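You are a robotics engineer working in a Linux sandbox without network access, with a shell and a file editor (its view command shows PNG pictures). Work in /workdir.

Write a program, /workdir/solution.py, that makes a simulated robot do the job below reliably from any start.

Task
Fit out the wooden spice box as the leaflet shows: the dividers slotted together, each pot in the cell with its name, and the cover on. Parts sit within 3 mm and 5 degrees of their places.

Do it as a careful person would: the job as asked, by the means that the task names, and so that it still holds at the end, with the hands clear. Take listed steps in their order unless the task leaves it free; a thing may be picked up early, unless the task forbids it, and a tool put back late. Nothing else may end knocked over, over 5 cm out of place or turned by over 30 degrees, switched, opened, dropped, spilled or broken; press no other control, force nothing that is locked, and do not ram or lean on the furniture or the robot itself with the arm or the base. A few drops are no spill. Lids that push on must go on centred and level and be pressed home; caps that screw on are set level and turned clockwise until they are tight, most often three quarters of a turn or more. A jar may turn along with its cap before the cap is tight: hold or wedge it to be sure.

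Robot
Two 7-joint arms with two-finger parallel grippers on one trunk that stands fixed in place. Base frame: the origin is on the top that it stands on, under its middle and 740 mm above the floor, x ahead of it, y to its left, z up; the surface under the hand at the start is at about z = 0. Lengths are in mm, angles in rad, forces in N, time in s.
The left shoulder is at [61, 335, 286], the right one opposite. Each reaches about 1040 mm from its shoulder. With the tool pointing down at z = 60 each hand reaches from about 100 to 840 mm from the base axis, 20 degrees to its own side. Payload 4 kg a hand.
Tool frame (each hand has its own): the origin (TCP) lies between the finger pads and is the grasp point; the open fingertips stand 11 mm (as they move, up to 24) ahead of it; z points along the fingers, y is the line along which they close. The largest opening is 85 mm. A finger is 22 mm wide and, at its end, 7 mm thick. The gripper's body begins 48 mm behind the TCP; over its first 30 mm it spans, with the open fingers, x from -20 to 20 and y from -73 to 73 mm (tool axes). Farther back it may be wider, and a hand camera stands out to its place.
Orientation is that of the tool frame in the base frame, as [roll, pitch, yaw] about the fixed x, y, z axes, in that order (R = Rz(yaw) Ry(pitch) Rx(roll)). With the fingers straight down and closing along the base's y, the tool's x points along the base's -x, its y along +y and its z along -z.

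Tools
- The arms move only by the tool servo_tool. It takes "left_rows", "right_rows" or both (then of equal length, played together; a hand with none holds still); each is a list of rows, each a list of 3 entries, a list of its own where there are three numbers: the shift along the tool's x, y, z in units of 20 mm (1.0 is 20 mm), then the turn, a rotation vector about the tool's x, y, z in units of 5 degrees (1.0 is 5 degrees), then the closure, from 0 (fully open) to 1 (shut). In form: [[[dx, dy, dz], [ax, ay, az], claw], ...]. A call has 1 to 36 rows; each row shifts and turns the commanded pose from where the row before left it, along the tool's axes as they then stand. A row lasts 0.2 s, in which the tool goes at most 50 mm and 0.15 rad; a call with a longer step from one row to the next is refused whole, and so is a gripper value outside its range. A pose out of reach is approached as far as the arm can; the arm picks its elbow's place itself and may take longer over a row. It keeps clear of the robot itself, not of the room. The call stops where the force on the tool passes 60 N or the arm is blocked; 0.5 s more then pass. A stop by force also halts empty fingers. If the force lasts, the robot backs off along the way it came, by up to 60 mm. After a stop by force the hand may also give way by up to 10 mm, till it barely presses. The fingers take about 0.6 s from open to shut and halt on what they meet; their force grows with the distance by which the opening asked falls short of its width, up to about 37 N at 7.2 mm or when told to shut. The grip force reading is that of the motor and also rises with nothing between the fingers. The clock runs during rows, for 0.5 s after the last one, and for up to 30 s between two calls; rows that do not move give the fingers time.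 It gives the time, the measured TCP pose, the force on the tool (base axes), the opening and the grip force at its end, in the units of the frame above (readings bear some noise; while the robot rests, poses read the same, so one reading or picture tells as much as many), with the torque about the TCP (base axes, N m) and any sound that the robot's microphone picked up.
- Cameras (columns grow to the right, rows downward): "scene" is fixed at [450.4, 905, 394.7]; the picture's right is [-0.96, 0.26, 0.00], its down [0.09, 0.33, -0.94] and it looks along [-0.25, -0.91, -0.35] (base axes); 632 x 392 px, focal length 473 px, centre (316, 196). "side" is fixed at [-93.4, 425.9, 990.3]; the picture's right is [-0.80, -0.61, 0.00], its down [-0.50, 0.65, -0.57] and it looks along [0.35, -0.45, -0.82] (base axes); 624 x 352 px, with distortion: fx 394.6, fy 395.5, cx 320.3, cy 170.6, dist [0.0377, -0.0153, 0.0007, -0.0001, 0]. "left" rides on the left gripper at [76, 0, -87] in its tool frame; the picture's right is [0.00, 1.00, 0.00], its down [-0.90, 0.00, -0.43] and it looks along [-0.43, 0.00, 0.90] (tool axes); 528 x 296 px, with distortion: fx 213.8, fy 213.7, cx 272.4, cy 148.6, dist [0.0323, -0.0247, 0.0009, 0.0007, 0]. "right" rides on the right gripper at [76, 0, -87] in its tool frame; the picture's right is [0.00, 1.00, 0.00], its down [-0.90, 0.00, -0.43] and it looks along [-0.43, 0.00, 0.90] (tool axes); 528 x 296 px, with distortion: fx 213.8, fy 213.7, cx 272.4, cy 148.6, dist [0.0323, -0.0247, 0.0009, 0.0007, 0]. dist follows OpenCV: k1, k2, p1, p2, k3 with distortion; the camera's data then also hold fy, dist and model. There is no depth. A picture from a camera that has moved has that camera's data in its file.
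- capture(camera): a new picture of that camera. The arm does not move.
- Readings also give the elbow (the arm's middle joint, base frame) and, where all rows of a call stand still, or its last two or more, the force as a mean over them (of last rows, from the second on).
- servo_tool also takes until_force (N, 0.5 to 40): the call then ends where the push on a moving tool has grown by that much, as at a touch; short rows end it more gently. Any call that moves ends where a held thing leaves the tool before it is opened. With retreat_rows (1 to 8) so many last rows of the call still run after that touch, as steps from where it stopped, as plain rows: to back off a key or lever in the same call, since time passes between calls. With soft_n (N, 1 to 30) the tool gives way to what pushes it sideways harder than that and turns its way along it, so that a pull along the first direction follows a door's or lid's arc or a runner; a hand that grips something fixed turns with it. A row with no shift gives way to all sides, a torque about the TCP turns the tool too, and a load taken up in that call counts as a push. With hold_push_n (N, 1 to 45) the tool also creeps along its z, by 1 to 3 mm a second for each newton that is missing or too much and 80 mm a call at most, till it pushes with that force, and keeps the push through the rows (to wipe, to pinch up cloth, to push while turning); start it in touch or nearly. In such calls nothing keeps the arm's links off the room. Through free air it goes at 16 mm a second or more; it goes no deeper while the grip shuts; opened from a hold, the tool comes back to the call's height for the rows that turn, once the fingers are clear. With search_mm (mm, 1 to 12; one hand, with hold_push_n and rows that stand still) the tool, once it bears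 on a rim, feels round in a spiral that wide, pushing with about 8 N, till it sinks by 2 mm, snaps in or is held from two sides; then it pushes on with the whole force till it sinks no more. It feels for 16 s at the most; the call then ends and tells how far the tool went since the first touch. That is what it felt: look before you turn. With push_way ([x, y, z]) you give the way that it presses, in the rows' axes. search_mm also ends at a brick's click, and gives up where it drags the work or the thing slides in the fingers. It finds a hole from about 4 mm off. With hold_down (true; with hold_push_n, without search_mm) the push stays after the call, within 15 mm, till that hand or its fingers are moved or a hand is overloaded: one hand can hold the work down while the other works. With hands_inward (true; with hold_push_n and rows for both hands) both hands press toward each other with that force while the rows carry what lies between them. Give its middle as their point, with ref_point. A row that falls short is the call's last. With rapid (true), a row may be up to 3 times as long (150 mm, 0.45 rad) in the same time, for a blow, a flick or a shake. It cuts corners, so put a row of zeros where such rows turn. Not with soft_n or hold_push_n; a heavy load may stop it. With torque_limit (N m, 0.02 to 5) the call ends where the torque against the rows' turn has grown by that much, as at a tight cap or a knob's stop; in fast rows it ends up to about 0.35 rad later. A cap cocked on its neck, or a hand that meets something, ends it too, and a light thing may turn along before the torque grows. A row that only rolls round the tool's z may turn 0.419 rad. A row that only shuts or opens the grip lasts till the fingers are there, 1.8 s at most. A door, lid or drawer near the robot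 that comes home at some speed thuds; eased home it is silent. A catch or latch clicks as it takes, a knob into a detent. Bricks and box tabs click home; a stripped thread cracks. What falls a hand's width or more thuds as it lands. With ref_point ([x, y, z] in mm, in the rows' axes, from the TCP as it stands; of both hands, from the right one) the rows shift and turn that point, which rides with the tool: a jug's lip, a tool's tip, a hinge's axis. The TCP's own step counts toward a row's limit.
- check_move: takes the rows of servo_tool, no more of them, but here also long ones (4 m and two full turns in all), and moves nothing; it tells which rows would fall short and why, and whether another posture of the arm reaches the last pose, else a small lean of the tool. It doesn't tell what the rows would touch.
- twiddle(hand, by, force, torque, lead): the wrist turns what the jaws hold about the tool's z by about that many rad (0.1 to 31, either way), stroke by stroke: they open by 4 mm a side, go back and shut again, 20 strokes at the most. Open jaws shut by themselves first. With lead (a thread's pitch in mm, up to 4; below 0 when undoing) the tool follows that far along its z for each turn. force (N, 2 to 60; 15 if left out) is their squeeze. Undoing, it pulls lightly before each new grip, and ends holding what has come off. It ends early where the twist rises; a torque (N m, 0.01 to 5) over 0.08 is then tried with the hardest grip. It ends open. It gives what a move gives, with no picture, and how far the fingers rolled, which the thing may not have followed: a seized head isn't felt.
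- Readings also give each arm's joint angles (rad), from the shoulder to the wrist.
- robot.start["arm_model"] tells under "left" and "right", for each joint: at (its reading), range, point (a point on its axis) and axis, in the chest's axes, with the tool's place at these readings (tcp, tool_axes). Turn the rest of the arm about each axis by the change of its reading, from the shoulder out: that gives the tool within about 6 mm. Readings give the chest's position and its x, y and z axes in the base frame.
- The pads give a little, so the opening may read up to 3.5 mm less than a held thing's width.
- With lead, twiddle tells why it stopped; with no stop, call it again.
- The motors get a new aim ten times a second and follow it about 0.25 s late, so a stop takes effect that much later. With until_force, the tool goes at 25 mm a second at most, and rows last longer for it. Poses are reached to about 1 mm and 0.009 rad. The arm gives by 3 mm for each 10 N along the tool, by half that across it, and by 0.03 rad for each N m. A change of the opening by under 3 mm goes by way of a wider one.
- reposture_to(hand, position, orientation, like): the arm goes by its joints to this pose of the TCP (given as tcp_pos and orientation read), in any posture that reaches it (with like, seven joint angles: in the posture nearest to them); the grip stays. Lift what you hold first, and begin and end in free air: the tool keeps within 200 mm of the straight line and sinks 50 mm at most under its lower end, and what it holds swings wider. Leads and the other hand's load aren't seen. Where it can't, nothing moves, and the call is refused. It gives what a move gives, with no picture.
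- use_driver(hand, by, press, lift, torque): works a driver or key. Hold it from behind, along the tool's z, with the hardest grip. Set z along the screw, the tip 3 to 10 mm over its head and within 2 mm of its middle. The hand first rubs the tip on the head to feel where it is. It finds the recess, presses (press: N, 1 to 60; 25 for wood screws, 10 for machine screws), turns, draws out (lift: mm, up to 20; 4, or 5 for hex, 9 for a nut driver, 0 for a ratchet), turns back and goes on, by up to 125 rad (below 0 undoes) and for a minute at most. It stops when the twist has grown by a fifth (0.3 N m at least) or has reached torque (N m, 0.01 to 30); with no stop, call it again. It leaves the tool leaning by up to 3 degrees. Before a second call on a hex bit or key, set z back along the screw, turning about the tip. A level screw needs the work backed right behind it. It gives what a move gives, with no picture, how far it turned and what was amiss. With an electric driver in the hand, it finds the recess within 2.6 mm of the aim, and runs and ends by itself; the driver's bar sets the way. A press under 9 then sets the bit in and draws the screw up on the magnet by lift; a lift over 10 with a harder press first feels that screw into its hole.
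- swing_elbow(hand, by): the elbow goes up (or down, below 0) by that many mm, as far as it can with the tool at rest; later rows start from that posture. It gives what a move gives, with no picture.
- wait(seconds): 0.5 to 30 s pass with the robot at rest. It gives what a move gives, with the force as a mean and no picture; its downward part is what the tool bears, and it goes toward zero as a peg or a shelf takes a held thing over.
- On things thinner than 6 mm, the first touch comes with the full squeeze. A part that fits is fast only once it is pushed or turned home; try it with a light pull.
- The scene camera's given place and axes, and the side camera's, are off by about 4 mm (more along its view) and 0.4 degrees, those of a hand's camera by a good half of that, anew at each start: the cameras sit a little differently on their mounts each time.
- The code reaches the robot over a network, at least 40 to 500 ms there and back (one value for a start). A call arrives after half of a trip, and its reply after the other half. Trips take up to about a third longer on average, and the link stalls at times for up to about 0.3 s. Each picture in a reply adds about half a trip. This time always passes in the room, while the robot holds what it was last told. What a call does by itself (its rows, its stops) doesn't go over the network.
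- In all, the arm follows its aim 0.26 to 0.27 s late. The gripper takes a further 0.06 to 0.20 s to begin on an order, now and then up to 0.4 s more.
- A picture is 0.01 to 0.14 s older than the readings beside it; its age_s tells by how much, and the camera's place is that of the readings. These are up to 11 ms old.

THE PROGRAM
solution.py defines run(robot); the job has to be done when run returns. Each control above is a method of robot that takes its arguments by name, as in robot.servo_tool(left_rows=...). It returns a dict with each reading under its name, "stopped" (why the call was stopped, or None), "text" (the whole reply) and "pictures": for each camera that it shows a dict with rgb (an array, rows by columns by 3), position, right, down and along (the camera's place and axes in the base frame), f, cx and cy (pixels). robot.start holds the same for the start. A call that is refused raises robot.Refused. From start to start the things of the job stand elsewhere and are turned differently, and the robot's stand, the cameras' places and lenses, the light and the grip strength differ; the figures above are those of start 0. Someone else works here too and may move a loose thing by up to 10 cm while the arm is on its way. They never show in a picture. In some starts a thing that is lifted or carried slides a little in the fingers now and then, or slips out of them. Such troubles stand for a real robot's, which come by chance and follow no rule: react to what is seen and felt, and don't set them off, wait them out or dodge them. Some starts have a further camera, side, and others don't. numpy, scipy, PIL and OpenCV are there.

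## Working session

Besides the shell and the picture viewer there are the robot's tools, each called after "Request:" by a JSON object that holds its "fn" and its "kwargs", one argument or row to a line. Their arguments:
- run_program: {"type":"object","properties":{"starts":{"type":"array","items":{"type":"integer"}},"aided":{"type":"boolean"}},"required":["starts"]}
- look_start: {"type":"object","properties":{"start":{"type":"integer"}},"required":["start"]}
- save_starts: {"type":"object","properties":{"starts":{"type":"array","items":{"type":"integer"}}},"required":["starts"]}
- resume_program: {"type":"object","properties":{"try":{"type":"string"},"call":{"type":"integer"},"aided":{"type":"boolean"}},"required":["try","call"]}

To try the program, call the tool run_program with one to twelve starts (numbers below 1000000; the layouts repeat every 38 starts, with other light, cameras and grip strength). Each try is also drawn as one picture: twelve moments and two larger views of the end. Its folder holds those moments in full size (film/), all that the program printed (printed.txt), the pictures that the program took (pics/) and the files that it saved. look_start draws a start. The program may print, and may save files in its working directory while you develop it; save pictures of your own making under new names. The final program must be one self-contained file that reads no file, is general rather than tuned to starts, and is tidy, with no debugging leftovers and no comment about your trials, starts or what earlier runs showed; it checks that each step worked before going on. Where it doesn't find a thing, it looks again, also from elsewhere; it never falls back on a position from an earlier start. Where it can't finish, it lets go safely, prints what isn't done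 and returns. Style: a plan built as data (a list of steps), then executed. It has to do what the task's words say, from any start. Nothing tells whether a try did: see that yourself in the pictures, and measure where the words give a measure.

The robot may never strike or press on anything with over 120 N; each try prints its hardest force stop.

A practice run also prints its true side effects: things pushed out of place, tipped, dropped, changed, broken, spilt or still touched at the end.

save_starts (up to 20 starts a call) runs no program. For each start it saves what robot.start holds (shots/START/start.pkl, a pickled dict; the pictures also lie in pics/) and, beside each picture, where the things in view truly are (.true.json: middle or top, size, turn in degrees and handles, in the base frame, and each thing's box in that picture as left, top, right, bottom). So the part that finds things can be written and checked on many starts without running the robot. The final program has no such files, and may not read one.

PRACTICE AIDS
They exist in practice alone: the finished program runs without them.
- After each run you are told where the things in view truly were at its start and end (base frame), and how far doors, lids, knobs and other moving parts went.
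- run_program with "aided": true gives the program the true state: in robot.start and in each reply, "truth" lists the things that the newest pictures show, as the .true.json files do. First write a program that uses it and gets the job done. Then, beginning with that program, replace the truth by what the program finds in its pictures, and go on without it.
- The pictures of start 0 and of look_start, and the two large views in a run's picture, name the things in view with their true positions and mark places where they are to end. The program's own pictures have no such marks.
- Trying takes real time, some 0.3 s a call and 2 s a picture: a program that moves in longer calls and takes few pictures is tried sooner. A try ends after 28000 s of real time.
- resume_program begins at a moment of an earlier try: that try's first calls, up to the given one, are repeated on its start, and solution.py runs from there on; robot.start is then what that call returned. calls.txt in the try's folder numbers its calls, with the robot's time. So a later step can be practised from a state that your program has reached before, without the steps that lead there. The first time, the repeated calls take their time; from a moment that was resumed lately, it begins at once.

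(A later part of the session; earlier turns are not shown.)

Request:
{"fn": "run_program", "kwargs": {
  "starts": [4,8,20,13,27,33],
  "aided": true
}}

```text
start 4: the program ran to its end; ended at 2267 s after 1135 calls; force stops 0; side effects: none; picture: runs/022_start4/film.png
truly, at the start (base frame, mm): wooden spice box middle [442.0, -300.0, 19.0], turned 141.0 degrees; long divider middle [187.0, 117.0, 25.0], turned -45.0 degrees; short divider middle [153.0, 83.0, 25.0], turned -45.0 degrees; short divider middle [221.0, 151.0, 25.0], turned -45.0 degrees; turmeric pot middle [794.0, -560.0, 24.0], turned -6.0 degrees; chilli pot middle [600.0, -489.0, 25.0], turned 129.0 degrees; cardamom pot middle [627.0, -246.0, 25.0], turned -135.0 degrees; salt pot middle [877.0, -493.0, 24.0], turned -50.0 degrees; mustard pot middle [537.0, -480.0, 24.0], turned -3.0 degrees; cumin pot middle [573.0, -186.0, 24.0], turned 15.0 degrees; glazed cover middle [302.0, -130.0, 40.0], turned 42.0 degrees; divider board middle [272.0, 32.0, 11.0], turned -45.0 degrees; spice box leaflet middle [627.0, -19.0, 133.0], turned -44.0 degrees; jar board middle [718.0, -407.0, 6.0], turned -44.0 degrees
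truly, at the end (base frame, mm): wooden spice box middle [443.0, -300.0, 19.0], turned 141.0 degrees; long divider middle [442.0, -300.0, 21.0], turned -39.0 degrees; short divider middle [467.0, -320.0, 21.0], turned -129.0 degrees; short divider middle [417.0, -281.0, 21.0], turned -129.0 degrees; turmeric pot middle [462.0, -661.0, 24.0], turned -34.0 degrees; chilli pot middle [422.0, -325.0, 32.0], turned 141.0 degrees; cardamom pot middle [374.0, -284.0, 32.0], turned 140.0 degrees; salt pot middle [513.0, -315.0, 32.0], turned 141.0 degrees; mustard pot middle [559.0, -587.0, 24.0], turned 19.0 degrees; cumin pot middle [466.0, -274.0, 32.0], turned 66.0 degrees; glazed cover middle [302.0, -130.0, 40.0], turned 42.0 degrees
TEST DROP long divider
the long divider is not between the fingers
Done: install the long divider
Done: install the left divider
TEST DROP right divider
the right divider is not between the fingers
Done: install the right divider
Done: install the turmeric
TEST DROP chilli
the chilli is not between the fingers
Done: install the chilli
solution.py:2086: RuntimeWarning: invalid value encountered in arccos
  _wrap(Job, 'plan', lambda s, r, st: '%s %s tool %s lean %.0f' % (st.name, r[0].side, (s.things[st.name].pose @ r[1])[:3, 3], np.degrees(np.arccos(-(s.things[st.name].pose @ r[1])[2, 2]))))
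TEST DROP cardamom
the cardamom is not between the fingers
Done: install the cardamom
Done: install the salt
the mustard has moved
the mustard is not between the fingers
the mustard doesn't go in
the mustard doesn't go in
the mustard doesn't go in
the mustard doesn't go in
the mustard doesn't go in
no steady grip on the mustard was found
the mustard doesn't go in
the mustard doesn't go in
the mustard doesn't go in
the mustard doesn't go in
the mustard is not between the fingers
the mustard doesn't go in
the mustard doesn't go in
Not done: install the mustard
Not done: install the cumin
Not done: look over the turmeric
Not done: look over the chilli
Not done: look over the cardamom
Not done: look over the salt
Not done: look over the mustard
Not done: look over the cumin
Not done: install the cover
clock 2267 calls 1135 cpu 568

start 8: the program ran to its end; ended at 1103 s after 529 calls; force stops 0; side effects: none; picture: runs/022_start8/film.png
truly, at the start (base frame, mm): wooden spice box middle [399.0, -279.0, 19.0], turned -45.0 degrees; long divider middle [122.0, 114.0, 25.0], turned -47.0 degrees; short divider middle [87.0, 81.0, 25.0], turned -47.0 degrees; short divider middle [157.0, 147.0, 25.0], turned -47.0 degrees; turmeric pot middle [524.0, -244.0, 24.0], turned 127.0 degrees; chilli pot middle [706.0, -488.0, 36.0], turned -144.0 degrees; cardamom pot middle [722.0, -295.0, 24.0], turned 62.0 degrees; salt pot middle [448.0, -463.0, 24.0], turned -60.0 degrees; mustard pot middle [696.0, -632.0, 24.0], turned -155.0 degrees; cumin pot middle [678.0, -385.0, 36.0], turned -25.0 degrees; glazed cover middle [251.0, -76.0, 42.0], turned 147.0 degrees; spice box leaflet middle [546.0, 1.0, 133.0], turned -43.0 degrees; divider board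 middle [204.0, 27.0, 11.0], turned -47.0 degrees
truly, at the end (base frame, mm): wooden spice box middle [400.0, -279.0, 19.0], turned -45.0 degrees; long divider middle [400.0, -279.0, 21.0], turned -45.0 degrees; short divider middle [423.0, -302.0, 21.0], turned -135.0 degrees; short divider middle [377.0, -256.0, 21.0], turned 45.0 degrees; turmeric pot middle [375.0, -211.0, 32.0], turned -45.0 degrees; chilli pot middle [422.0, -257.0, 32.0], turned -45.0 degrees; cardamom pot middle [468.0, -302.0, 32.0], turned -45.0 degrees; salt pot middle [332.0, -257.0, 32.0], turned -45.0 degrees; mustard pot middle [376.0, -302.0, 32.0], turned -44.0 degrees; cumin pot middle [421.0, -348.0, 32.0], turned -44.0 degrees; glazed cover middle [400.0, -280.0, 61.0], turned 135.0 degrees
TEST DROP long divider
the long divider is not between the fingers
Done: install the long divider
Done: install the left divider
Done: install the right divider
TEST DROP turmeric
the turmeric is not between the fingers
Done: install the turmeric
Done: install the chilli
TEST DROP cardamom
the cardamom is not between the fingers
Done: install the cardamom
Done: install the salt
Done: install the mustard
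TEST DROP cumin
the cumin is not between the fingers
Done: install the cumin
Done: look over the turmeric
Done: look over the chilli
Done: look over the cardamom
Done: look over the salt
Done: look over the mustard
Done: look over the cumin
Done: install the cover
clock 1103 calls 529 cpu 331

start 20: the program ran to its end; ended at 2360 s after 1225 calls; force stops 0; side effects: none; picture: runs/022_start20/film.png
truly, at the start (base frame, mm): wooden spice box middle [358.0, -337.0, 19.0], turned -106.0 degrees; long divider middle [117.0, 107.0, 25.0], turned -46.0 degrees; short divider middle [83.0, 73.0, 25.0], turned -46.0 degrees; short divider middle [152.0, 140.0, 25.0], turned -46.0 degrees; turmeric pot middle [556.0, -255.0, 24.0], turned -111.0 degrees; chilli pot middle [738.0, -572.0, 24.0], turned -174.0 degrees; cardamom pot middle [440.0, -139.0, 24.0], turned 142.0 degrees; salt pot middle [518.0, -190.0, 24.0], turned 139.0 degrees; mustard pot middle [656.0, -627.0, 24.0], turned -76.0 degrees; cumin pot middle [727.0, -471.0, 36.0], turned 129.0 degrees; glazed cover middle [279.0, -61.0, 42.0], turned -46.0 degrees; spice box leaflet middle [548.0, 3.0, 133.0], turned -43.0 degrees; jar board middle [644.0, -454.0, 6.0], turned -59.0 degrees; divider board middle [201.0, 20.0, 11.0], turned -46.0 degrees
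truly, at the end (base frame, mm): wooden spice box middle [359.0, -334.0, 19.0], turned -106.0 degrees; long divider middle [359.0, -334.0, 21.0], turned 74.0 degrees; short divider middle [351.0, -366.0, 21.0], turned -16.0 degrees; short divider middle [367.0, -303.0, 21.0], turned 164.0 degrees; turmeric pot middle [407.0, -283.0, 32.0], turned -106.0 degrees; chilli pot middle [388.0, -344.0, 32.0], turned -106.0 degrees; cardamom pot middle [371.0, -405.0, 32.0], turned -106.0 degrees; salt pot middle [335.0, -255.0, 80.0], turned -110.0 degrees; mustard pot middle [349.0, -264.0, 32.0], turned 72.0 degrees; cumin pot middle [726.0, -471.0, 36.0], turned 128.0 degrees; glazed cover middle [276.0, -56.0, 42.0], turned -47.0 degrees
Done: install the long divider
the left divider is not between the fingers
TEST DROP left divider
the left divider is not between the fingers
no hand can move the left divider
the left divider is not between the fingers
the left divider is not between the fingers
the left divider sits askew in the fingers
Done: install the left divider
TEST DROP right divider
the right divider is not between the fingers
Done: install the right divider
the turmeric is not between the fingers
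TEST DROP turmeric
the turmeric is not between the fingers
Done: install the turmeric
Done: install the chilli
TEST DROP cardamom
the cardamom is not between the fingers
solution.py:2086: RuntimeWarning: invalid value encountered in arccos
  _wrap(Job, 'plan', lambda s, r, st: '%s %s tool %s lean %.0f' % (st.name, r[0].side, (s.things[st.name].pose @ r[1])[:3, 3], np.degrees(np.arccos(-(s.things[st.name].pose @ r[1])[2, 2]))))
Done: install the cardamom
TEST DROP salt
the salt is not between the fingers
the salt doesn't go in
the salt is not between the fingers
the salt doesn't go in
the salt doesn't go in
the salt doesn't go in
the salt doesn't go in
the salt doesn't go in
the salt doesn't go in
the salt doesn't go in
the salt is not between the fingers
Not done: install the salt
Not done: install the mustard
Not done: install the cumin
Not done: look over the turmeric
Not done: look over the chilli
Not done: look over the cardamom
Not done: look over the salt
Not done: look over the mustard
Not done: look over the cumin
Not done: install the cover
clock 2360 calls 1225 cpu 610

start 13: the program crashed; ended at 680 s after 317 calls; force stops 0; side effects: none; picture: runs/022_start13/film.png
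truly, at the start (base frame, mm): wooden spice box middle [185.0, -80.0, 19.0], turned -90.0 degrees; long divider middle [271.0, 395.0, 25.0], turned -89.0 degrees; short divider middle [223.0, 394.0, 25.0], turned -89.0 degrees; short divider middle [319.0, 396.0, 25.0], turned -89.0 degrees; turmeric pot middle [208.0, -241.0, 36.0], turned -126.0 degrees; chilli pot middle [404.0, -313.0, 24.0], turned 0.0 degrees; cardamom pot middle [340.0, -141.0, 24.0], turned -43.0 degrees; salt pot middle [196.0, -526.0, 25.0], turned 1.0 degrees; mustard pot middle [378.0, -437.0, 24.0], turned 46.0 degrees; cumin pot middle [120.0, -419.0, 24.0], turned 96.0 degrees; glazed cover middle [100.0, 153.0, 36.0], turned -173.0 degrees; spice box leaflet middle [492.0, -25.0, 133.0], turned -88.0 degrees; jar board middle [265.0, -350.0, 6.0], turned -90.0 degrees
truly, at the end (base frame, mm): wooden spice box middle [185.0, -80.0, 19.0], turned -90.0 degrees; long divider middle [185.0, -80.0, 21.0], turned 90.0 degrees; short divider middle [184.0, -112.0, 21.0], turned -180.0 degrees; short divider middle [185.0, -48.0, 21.0], turned -180.0 degrees; turmeric pot middle [216.0, -16.0, 32.0], turned -90.0 degrees; chilli pot middle [216.0, -81.0, 32.0], turned -89.0 degrees; cardamom pot middle [218.0, -144.0, 32.0], turned -90.0 degrees; salt pot middle [388.0, -629.0, 25.0], turned -75.0 degrees; mustard pot middle [378.0, -437.0, 24.0], turned 46.0 degrees; cumin pot middle [120.0, -419.0, 24.0], turned 96.0 degrees; glazed cover middle [100.0, 153.0, 36.0], turned -173.0 degrees; jar board middle [265.0, -350.0, 6.0], turned -90.0 degrees
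s not between the fingers
Done: install the right divider
TEST DROP turmeric
the turmeric is not between the fingers
Done: install the turmeric
Done: install the chilli
Done: install the cardamom
Traceback (most recent call last):
  File "solution.py", line 2103, in run
    _run(rec)
    ~~~~^^^^^
  File "solution.py", line 2014, in run
    while undone and job.carry_out(undone[0]):
                     ~~~~~~~~~~~~~^^^^^^^^^^^
  File "solution.py", line 1978, in carry_out
    if not self.held and self.attempt(self.try_step, step):
                         ~~~~~~~~~~~~^^^^^^^^^^^^^^^^^^^^^
  File "solution.py", line 1957, in attempt
    return action(*details)
  File "solution.py", line 1973, in try_step
    return step.action(self, step)
           ~~~~~~~~~~~^^^^^^^^^^^^
  File "solution.py", line 1923, in install
    goal = self.pick_up(step)
  File "solution.py", line 1710, in pick_up
    if self.refine(name, view) < 0.3 or not alike(self.tried, thing.pose @ grip, 12, 12 * DEG):
       ~~~~~~~~~~~^^^^^^^^^^^^
  File "solution.py", line 2067, in w
    r = f(s, *a, **k)
  File "solution.py", line 1477, in refine
    share, thing.pose = fit_pot(name, [thing.pose], [view], others, reaches)
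                        ~~~~~~~^^^^^^^^^^^^^^^^^^^^^^^^^^^^^^^^^^^^^^^^^^^^^
  File "solution.py", line 804, in fit_pot
    attempt(pose, ON_TABLE, 70)
    ~~~~~~~^^^^^^^^^^^^^^^^^^^^
  File "solution.py", line 798, in attempt
    found.append((merit(pot, share, views, others, first.middle) + bonus - 25 * adrift, share, pot))
                  ~~~~~^^^^^^^^^^^^^^^^^^^^^^^^^^^^^^^^^^^^^^^^^
  File "solution.py", line 696, in merit
    return np.mean([agreement(thing, view, others, centre) for view in views]) + 500 * share
                    ~~~~~~~~~^^^^^^^^^^^^^^^^^^^^^^^^^^^^^
  File "solution.py", line 688, in agreement
    rgb, seen = view.sample(view.rgb, points)
                ~~~~~~~~~~~^^^^^^^^^^^^^^^^^^
  File "solution.py", line 476, in sample
    values = cv2.remap(image, rows, None, cv2.INTER_LINEAR, borderMode=cv2.BORDER_REPLICATE)
cv2.error: OpenCV(4.12.0) /io/opencv/modules/imgproc/src/imgwarp.cpp:1713: error: (-215:Assertion failed) dst.cols < SHRT_MAX && dst.rows < SHRT_MAX && src.cols < SHRT_MAX && src.rows < SHRT_MAX in function 'remap'

start 27: the program ran to its end; ended at 1350 s after 650 calls; force stops 0; side effects: none; picture: runs/022_start27/film.png
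truly, at the start (base frame, mm): wooden spice box middle [231.0, -140.0, 19.0], turned -87.0 degrees; long divider middle [323.0, 352.0, 25.0], turned -92.0 degrees; short divider middle [275.0, 354.0, 25.0], turned -92.0 degrees; short divider middle [371.0, 350.0, 25.0], turned -92.0 degrees; turmeric pot middle [444.0, -352.0, 24.0], turned 13.0 degrees; chilli pot middle [179.0, -454.0, 25.0], turned 88.0 degrees; cardamom pot middle [257.0, -563.0, 24.0], turned -129.0 degrees; salt pot middle [361.0, -388.0, 36.0], turned 93.0 degrees; mustard pot middle [348.0, -309.0, 36.0], turned 56.0 degrees; cumin pot middle [183.0, -342.0, 24.0], turned -93.0 degrees; glazed cover middle [214.0, 119.0, 39.0], turned -90.0 degrees; spice box leaflet middle [536.0, -82.0, 133.0], turned -93.0 degrees; jar board middle [315.0, -400.0, 6.0], turned -90.0 degrees; divider board middle [318.0, 232.0, 11.0], turned -92.0 degrees
truly, at the end (base frame, mm): wooden spice box middle [231.0, -140.0, 19.0], turned -87.0 degrees; long divider middle [230.0, -140.0, 21.0], turned 93.0 degrees; short divider middle [229.0, -108.0, 21.0], turned 3.0 degrees; short divider middle [232.0, -172.0, 21.0], turned 3.0 degrees; turmeric pot middle [260.0, -73.0, 32.0], turned -87.0 degrees; chilli pot middle [262.0, -138.0, 32.0], turned -88.0 degrees; cardamom pot middle [266.0, -203.0, 32.0], turned -87.0 degrees; salt pot middle [195.0, -77.0, 32.0], turned -88.0 degrees; mustard pot middle [199.0, -141.0, 32.0], turned -87.0 degrees; cumin pot middle [510.0, -586.0, 24.0], turned -45.0 degrees; glazed cover middle [214.0, 119.0, 39.0], turned -90.0 degrees; jar board middle [315.0, -400.0, 6.0], turned -90.0 degrees
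Done: install the long divider
TEST DROP left divider
the left divider is not between the fingers
Done: install the left divider
TEST DROP right divider
the right divider is not between the fingers
Done: install the right divider
Done: install the turmeric
Done: install the chilli
Done: install the cardamom
Done: install the salt
Done: install the mustard
TEST DROP cumin
the cumin is not between the fingers
the cumin has moved
Not done: install the cumin
Not done: look over the turmeric
Not done: look over the chilli
Not done: look over the cardamom
Not done: look over the salt
Not done: look over the mustard
Not done: look over the cumin
Not done: install the cover
clock 1350 calls 650 cpu 335

start 33: the program ran to its end; ended at 764 s after 405 calls; force stops 0; side effects: none; picture: runs/022_start33/film.png
truly, at the start (base frame, mm): wooden spice box middle [394.0, -287.0, 19.0], turned -58.0 degrees; long divider middle [123.0, 121.0, 25.0], turned -43.0 degrees; short divider middle [91.0, 86.0, 25.0], turned -43.0 degrees; short divider middle [156.0, 156.0, 25.0], turned -43.0 degrees; turmeric pot middle [695.0, -541.0, 36.0], turned 128.0 degrees; chilli pot middle [517.0, -487.0, 24.0], turned -139.0 degrees; cardamom pot middle [579.0, -274.0, 30.0], turned 28.0 degrees; salt pot middle [587.0, -557.0, 24.0], turned 100.0 degrees; mustard pot middle [831.0, -451.0, 24.0], turned -3.0 degrees; cumin pot middle [718.0, -380.0, 36.0], turned 157.0 degrees; glazed cover middle [265.0, -52.0, 42.0], turned 140.0 degrees; spice box leaflet middle [565.0, -17.0, 133.0], turned -47.0 degrees; divider board middle [211.0, 39.0, 11.0], turned -43.0 degrees
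truly, at the end (base frame, mm): wooden spice box middle [394.0, -287.0, 19.0], turned -58.0 degrees; long divider middle [394.0, -287.0, 21.0], turned -58.0 degrees; short divider middle [412.0, -313.0, 21.0], turned -148.0 degrees; short divider middle [377.0, -260.0, 21.0], turned 32.0 degrees; turmeric pot middle [388.0, -216.0, 32.0], turned -58.0 degrees; chilli pot middle [422.0, -270.0, 32.0], turned -58.0 degrees; cardamom pot middle [454.0, -325.0, 32.0], turned -58.0 degrees; salt pot middle [332.0, -250.0, 32.0], turned -58.0 degrees; mustard pot middle [366.0, -304.0, 32.0], turned -58.0 degrees; cumin pot middle [402.0, -358.0, 32.0], turned -58.0 degrees; glazed cover middle [395.0, -286.0, 61.0], turned 122.0 degrees
Done: install the long divider
Done: install the left divider
TEST DROP right divider
the right divider is not between the fingers
Done: install the right divider
TEST DROP turmeric
the turmeric is not between the fingers
Done: install the turmeric
Done: install the chilli
Done: install the cardamom
Done: install the salt
TEST DROP mustard
the mustard is not between the fingers
Done: install the mustard
TEST DROP cumin
the cumin is not between the fingers
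Done: install the cumin
Done: look over the turmeric
Done: look over the chilli
Done: look over the cardamom
Done: look over the salt
Done: look over the mustard
Done: look over the cumin
Done: install the cover
clock 764 calls 405 cpu 214
```

```bash
cd /workdir; diff -rq src hist/v8 && echo "src = v8"; tail -2 solution.py; grep -n "survey" -A13 runs/022_start4/trace.txt | grep -E "^[0-9]+-  +(turm|chil|card|salt|must|cumi)"; grep -E "^>>>|search |plan (must|cumi|turm|salt)|locate (must|cumi|turm|salt)|sits " runs/022_start4/trace.txt | sed -E 's/ +/ /g; s/\([0-9.]+s\)//' | sed -n '12,70p'
```

```text
src = v8
Arm.send = dsend
PLAN = PLAN[:99]
57-        turmeric [ 793.7 -560.8   11.9   -6.2    0. ]
58-        chilli [ 618.2 -474.2   26.4  128.9   90. ]
59-        cardamom [ 642.5 -262.3   24.5 -135.1   90. ]
60-        salt [ 876.5 -492.8   -0.   -50.     0. ]
61-        mustard [ 512.1 -458.9   17.5    9.8   44.7]
62-        cumin [ 572.9 -185.9   -0.1   14.5    0. ] (25.2s)
>>> Done: install the right divider
 plan turmeric right tool [ 789.1 -559.1 64.3] lean 20 
 locate turmeric [ 792.3 -559.7 -0.1 -6.2 0. ] 
 plan turmeric right tool [ 787.7 -557.9 52.3] lean 20 
 sits turmeric True [ 0.4 -0.9 -0. 0. -0. -0.7] 
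>>> Done: install the turmeric
>>> TEST DROP chilli
>>> the chilli is not between the fingers
 search chilli at [ 452.1 -372.7] True [ 437.5 -463.6 -0. 115.5 0. ] 
 sits chilli True [ 0.8 0.1 -0. 0. 0. 0.2] 
>>> Done: install the chilli
>>> TEST DROP cardamom
>>> the cardamom is not between the fingers
 search cardamom at [ 370.1 -284.9] True [ 369.7 -283.4 8.4 140.5 0. ] 
 sits cardamom True [-0.9 -0.6 -0. -0. -0. -0.4] 
>>> Done: install the cardamom
 plan salt right tool [ 869.4 -494. 50. ] lean 30 
 locate salt [ 875.6 -493. -0.1 -50. 0. ] 
 sits salt True [-0.2 -1. -0. -0. -0. 1.2] 
>>> Done: install the salt
 plan mustard right tool [ 537.4 -480.6 58.2] lean 25 
 locate mustard [ 512.9 -455.3 13.1 16. 47.1] 
 plan mustard right tool [ 538.4 -479.3 52.3] lean 27 
>>> the mustard has moved
 plan mustard right tool [ 530.3 -480.3 48.6] lean 36 
 locate mustard [ 536.1 -481.2 -0. -4. 0. ] 
 plan mustard right tool [ 536.1 -481.2 54.1] lean 0 
 locate mustard [ 535.5 -479.7 -0.1 -3.5 0. ] 
>>> the mustard is not between the fingers
 search mustard at [ 505.7 -395.7] True [ 573.2 -188.7 1.9 90. 1.8] 
 plan mustard right tool [ 572.9 -187.1 56.1] lean 2 
 locate mustard [ 570.2 -188.1 -3.3 90. 2.2] 
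 plan mustard right tool [ 571.9 -187. 50.8] lean 2 
 sits mustard False [ 0.1 -0.5 -0. 0. -0. 0. ] 
 search mustard at [ 461.3 -274.9] True [ 537.4 -443.4 -0. 29.6 0. ] 
 plan mustard right tool [ 537.4 -443.4 54.1] lean 0 
 locate mustard [ 537.7 -443.2 -0.1 29.1 0. ] 
>>> the mustard doesn't go in
 plan mustard right tool [ 484.7 -756.1 54.9] lean 0 
 locate mustard [ 483.8 -755.9 -0. 88.9 0. ] 
>>> the mustard doesn't go in
 plan mustard right tool [ 486.2 -755.3 55.6] lean 0 
 locate mustard [ 484.9 -754.2 -0.1 -1. 0. ] 
>>> the mustard doesn't go in
 search mustard at [ 653.8 -563. ] True [ 471.5 -364.5 8.5 -40. 0. ] 
 plan mustard right tool [ 471.5 -364.5 62.6] lean 0 
 locate mustard [ 471.1 -364.4 8.5 -40. 0. ] 
>>> the mustard doesn't go in
 plan mustard right tool [ 462.7 -539.8 54.7] lean 1 
 locate mustard [ 462.3 -539.8 -0. -159.1 0. ] 
>>> the mustard doesn't go in
 plan mustard right tool [ 461.9 -660.8 55.4] lean 0 
 locate mustard [ 461.7 -660.9 -0.1 146.2 0. ] 
 plan mustard right tool [ 461.7 -660.9 54.1] lean 0 
 locate mustard [ 461.5 -660.5 -0.1 145.2 0. ] 
 plan mustard right tool [ 461.5 -660.5 54.1] lean 0 
 locate mustard [ 464.7 -662.7 -0.1 -0. 0. ] 
 plan mustard right tool [ 464.7 -662.7 54.1] lean 0 
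 locate mustard [ 461.7 -660. -0.1 146. 0. ] 
```

```bash
cd /workdir; awk '/TEST DROP salt/{f=1} f' runs/022_start20/trace.txt | grep -E "^>>>|search |plan |locate (must|cumi|turm|salt)|sits |PIC.*seek" | sed -E 's/ +/ /g; s/\([0-9.]+s\)//' | head -32; echo; awk '/TEST DROP cumin/{f=1} f' runs/022_start27/trace.txt | grep -E "^>>>|search |plan |locate (must|cumi|turm|salt)|sits |check_hold" | sed -E 's/ +/ /g; s/\([0-9.]+s\)//' | head -40; echo; tail -42 runs/022_start13/trace.txt | head -9 | sed -E 's/ J \[[^]]*\]//; s/ +/ /g' | cut -c1-140
```

```text
>>> TEST DROP salt
>>> the salt is not between the fingers
#525 1094s PIC right seek>search>look_at
#527 1097s PIC right seek>search>look_at
#529 1100s PIC right seek>search>look_at
 search salt at [ 365.3 -255.1] False [ 365.3 -255.1 -0. 139.5 0. ] 
#531 1128s PIC right try_step>seek>look_out
#533 1130s PIC right try_step>seek>look_out
#536 1135s PIC right try_step>seek>look_out
#538 1138s PIC left try_step>seek>look_out
#540 1140s PIC left try_step>seek>look_out
 search salt at [ 662. -628.] True [ 655.6 -626.9 -0. 0. 0. ] 
 plan salt right tool [ 655.6 -626.9 54.1] lean 0 
 locate salt [ 655.4 -625.6 -0. -0. 0. ] 
 sits salt False [-0.1 0.1 -0. 0. 0. 0.2] 
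 plan salt right tool [ 343.9 -265.5 62.6] lean 0 
 locate salt [ 343.7 -265.4 8.4 -105.2 0. ] 
 sits salt False [-0.2 -1.4 -0. 0. -0. -0.2] 
#600 1267s PIC right seek>search>look_at
#602 1270s PIC right seek>search>look_at
#604 1273s PIC right seek>search>look_at
 search salt at [ 342.3 -265.1] True [ 342.6 -264.9 8.4 0. 0. ] 
 plan salt right tool [ 342.6 -264.9 62.6] lean 0 
 locate salt [ 342.7 -265. 8.4 0. 0. ] 
 sits salt False [-0.3 -0.7 -0. 0. -0. -0.2] 
 plan salt right tool [ 342.9 -265.4 62.6] lean 0 
 locate salt [ 488.9 -93.4 24.5 -155.6 90. ] 
 plan salt right tool [ 509.6 -138.9 31.7] lean 60 
 locate salt [ 488.6 -95.8 24.7 -154.4 90. ] 
 plan salt right tool [ 508.7 -136.4 34.9] lean 45 
 locate salt [ 488.6 -95.4 24.5 -154.5 90. ] 
 plan salt right tool [ 317.3 -565.8 56.3] lean 0 

>>> TEST DROP cumin
>>> the cumin is not between the fingers
 search cumin at [ 199.1 -220.2] True [ 189.5 -286.6 -0. -87.3 0. ] 
 plan cumin left tool [ 191.4 -288.3 53.7] lean 10 
 locate cumin [ 189. -286.7 -0. -86.8 0. ] 
>>> the cumin has moved
 plan cumin left tool [ 190.7 -283. 52.3] lean 20 
 locate cumin [ 153.7 -334.8 -0.1 -86.5 0. ] 
 plan cumin right tool [ 163.9 -334.2 45.2] lean 45 
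 locate cumin [ 154.7 -333.8 -0.1 -86.5 0. ] 
 check_hold grip [ 23. -0.2 39.7 -34.9 35.3 -85.4] 
 search cumin at [ 172.7 -660.1] True [ 174.4 -658.2 -0. -60.8 0. ] 
 plan cumin right tool [ 174.4 -658.2 54.1] lean 0 
 locate cumin [ 175. -658. -0.1 -59.8 0. ] 
 check_hold grip [ -0.4 -0. 61.8 0.6 0.7 117.6] 
 plan cumin right tool [ 511.6 -588.1 54.1] lean 0 
 locate cumin [ 511.5 -588.7 -0.1 29.9 0. ] 
 check_hold grip [ -0.3 0.1 54.1 -0.5 -0. 119.6] 
 plan cumin right tool [ 510.5 -589. 54.6] lean 0 
 locate cumin [ 510.8 -588.1 -0. 29.7 0. ] 
 check_hold grip [ -0.7 -0.2 54.9 0.1 -0.5 120. ] 
 search cumin at [ 508.6 -588.7] True [ 508.1 -588. -0. 30.5 0. ] 
 plan cumin right tool [ 508.1 -588. 54.1] lean 0 
 locate cumin [ 508.1 -587.6 -0. 30. 0. ] 
 check_hold grip [ -0.3 0. 54. -0. 0.1 179.2] 
 plan cumin right tool [ 511.1 -587.6 54.4] lean 0 
 locate cumin [ 511.2 -587.3 -0.1 -30.8 0. ] 
 check_hold grip [ 0.3 -0.1 52.7 0.7 -0.3 179.2] 
 plan cumin right tool [ 508.2 -586.9 54.7] lean 0 
 locate cumin [ 508. -586.5 -0.1 -30.8 0. ] 
 check_hold grip [ 0.5 -0. 54.3 0.2 -0. 178.8] 
 search cumin at [ 509.4 -588.3] True [ 509.2 -587.6 -0. -30.5 0. ] 
 plan cumin right tool [ 509.2 -587.6 54.1] lean 0 
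 locate cumin [ 509.4 -587.6 -0. -31. 0. ] 
 check_hold grip [ -1.6 -0.1 54.5 0.4 0. -105. ] 
 plan cumin right tool [ 510.5 -588.6 54.3] lean 0 
 locate cumin [ 510.3 -588. -0. -106.4 0. ] 
 check_hold grip [ -0. 0. 53.8 -0.3 0.1 -105.5] 
 plan cumin right tool [ 509.6 -588.1 54.5] lean 0 
 locate cumin [ 509.8 -587.6 -0. -105.3 0. ] 

Traceback (most recent call last):
 File "solution.py", line 2103, in run
 _run(rec)
 ~~~~^^^^^
 File "solution.py", line 2014, in run
 while undone and job.carry_out(undone[0]):
 ~~~~~~~~~~~~~^^^^^^^^^^^
 File "solution.py", line 1978, in carry_out
 if not self.held and self.attempt(self.try_step, step):
```

```bash
cd /workdir; ls; wc -l src/*; cat build.sh; cat src/a_head.py
```

```text
build.sh
hist
pics
runs
shots
solution.py
src
start0
tmp
tools
   146 src/a_head.py
   167 src/b_shapes.py
   257 src/c_sight.py
   295 src/d_search.py
    65 src/dev_collect.py
    23 src/dev_drop.txt
    62 src/dev_ins.py
    88 src/dev_rec.py
   314 src/e_arm.py
   839 src/f_job.py
  2256 total
#!/bin/bash
# build.sh [rec [PDIV PPOT PCOV SALT [LAST]]]
cd /workdir; cat src/[a-z]_*.py ${1:+src/dev_$1.py} > solution.py
[ -n "$2" ] && { echo "PDIV, PPOT, PCOV, SALT = $2, $3, $4, $5"; cat src/dev_drop.txt; echo "PLAN = PLAN[:${6:-99}]"; } >> solution.py
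python3 -c "import ast;ast.parse(open('solution.py').read())"; wc -l solution.py
"""Fit out the spice box: slot the dividers in, set the six pots in their cells, put the cover on.

Everything is found with the hand cameras. Poses are 4 x 4 matrices in the base frame, lengths
are in mm and angles in rad. The job is the list PLAN at the end of this file.
"""
import copy
import itertools
from collections import namedtuple

import cv2
import numpy as np
from scipy.ndimage import gaussian_filter1d, maximum_filter
from scipy.optimize import linear_sum_assignment
from scipy.spatial.distance import cdist
from scipy.spatial.transform import Rotation

# ---------------------------------------------------------------------------------------------
# The parts. The frames of the box, the cover and the pots lie in the middle of their undersides,
# that of a divider in its very middle; x runs along the long side or the lettering.
# ---------------------------------------------------------------------------------------------
BOX_OUTER, BOX_LIP, BOX_INNER = (103.8, 71.8), (98.25, 66.25), (94.1, 62.1)     # half sizes
FLOOR_Z, SHOULDER_Z, GUIDE_Z, LIP_Z = 8.5, 30.7, 33.7, 37.7
DOT_RADIUS, DOT_OFFSET = 12.2, -0.95
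DIVIDER_HEIGHT, DIVIDER_THICKNESS, NOTCH, CROSSING = 25.6, 4.0, 5.8, 32.0
DIVIDER_HALF = {"long": 93.2, "short": 61.2}
BOARD_Z = 12.0
RACK_Z, SLOT_Z = BOARD_Z + DIVIDER_HEIGHT / 2, FLOOR_Z + DIVIDER_HEIGHT / 2     # of a divider's middle
POT_RADIUS, JAR_RADIUS, WINDOW_RADIUS = 24.5, 23.8, 20.9
POT_HEIGHT, LID_HEIGHT = 47.5, 11.3
COVER_TOP, COVER_WINDOW, COVER_INNER = (103.4, 71.4), (88.3, 56.4), (99.5, 67.2)
COVER_BAR, COVER_HEIGHT, COVER_REST = 8.85, 34.0, 7.0           # it may rest on the edge of a board
KNOB_RADIUS, KNOB_FOOT, KNOB_TOP = 10.8, 45.0, 57.2
LEAFLET_HALF, LEAFLET_SLOPE, LEAFLET_LEAN = 210.0, 306.0, np.radians(30)
CELLS = {"turmeric": (-64.0, 32.0), "chilli": (0.0, 32.0), "cardamom": (64.0, 32.0),
         "salt": (-64.0, -32.0), "mustard": (0.0, -32.0), "cumin": (64.0, -32.0)}
LETTERING = {"turmeric": (30.7, 4.0), "chilli": (30.3, 6.7), "cardamom": (31.0, 3.8),      # width and height
             "salt": (26.2, 7.5), "mustard": (30.5, 4.5), "cumin": (30.5, 6.7)}


class Trouble(Exception):
    """A step did not go as planned."""


class Lost(Trouble):
    """A thing has to be looked for."""

    def __init__(self, name):
        super().__init__(f"the {name} is not in sight")
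        self.name = name


class Dropped(Exception):
    """The fingers don't hold what they should."""


# ---------------------------------------------------------------------------------------------
# Geometry
# ---------------------------------------------------------------------------------------------
DEG = np.pi / 180
DOWN = np.diag([-1.0, 1.0, -1.0, 1.0])


def shift(x=0.0, y=0.0, z=0.0):
    pose = np.eye(4)
    pose[:3, 3] = x, y, z
    return pose


def turn(x=0.0, y=0.0, z=0.0):
    pose = np.eye(4)
    pose[:3, :3] = cv2.Rodrigues(np.array([x, y, z], float))[0]
    return pose


def twist(six):
    """The pose of a shift and a rotation vector."""
    return shift(*six[:3]) @ turn(*six[3:])


def untwist(pose):
    return np.r_[pose[:3, 3], Rotation.from_matrix(pose[:3, :3]).as_rotvec()]


def inverse(pose):
    return np.linalg.inv(pose)


def carry(pose, points):
    return np.asarray(points, float) @ pose[:3, :3].T + pose[:3, 3]


def unit(vectors):
    return vectors / (np.linalg.norm(vectors, axis=-1, keepdims=True) + 1e-12)


def wrap(angle):
    return (angle + np.pi) % (2 * np.pi) - np.pi


def yaw_of(pose):
    return np.arctan2(pose[1, 0], pose[0, 0])


def tilt_of(pose):
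    return np.arccos(np.clip(pose[2, 2], -1, 1))


def slope_and_roll(pose):
    """What is left of an orientation without its yaw: a turn about y, and one about x after it."""
    return turn(y=-np.arcsin(np.clip(pose[2, 0], -1, 1))), turn(x=np.arctan2(pose[2, 1], pose[2, 2]))


def flat(x, y, z, yaw):
    return shift(x, y, z) @ turn(z=yaw)


def pointing_down(point, yaw, lean=0.0):
    """A tool pose; a positive lean swings the fingers toward the camera's side."""
    return flat(*point, yaw) @ DOWN @ turn(y=lean)


def heading(tool):
    """The turn about the vertical of one or more tool poses, which may lean."""
    return np.arctan2(-tool[..., 1, 0] - tool[..., 0, 1], tool[..., 1, 1] - tool[..., 0, 0])


def yaw_and_swing(tool):
    """Split a tool's orientation into its turn about the vertical and its lean."""
    yaw = heading(tool)
    return yaw, untwist(DOWN @ turn(z=-yaw) @ tool)[3:]


def alike(one, other, mm, angle):
    error = untwist(inverse(one) @ other)
    return np.linalg.norm(error[:3]) < mm and np.linalg.norm(error[3:]) < angle


def grid(*axes):
    return np.stack(np.meshgrid(*axes, indexing="ij"), -1).reshape(-1, len(axes))


def best_of(entries):
    """Of tuples that begin with a score, the one with the highest."""
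    return max(entries, key=lambda entry: entry[0])
```

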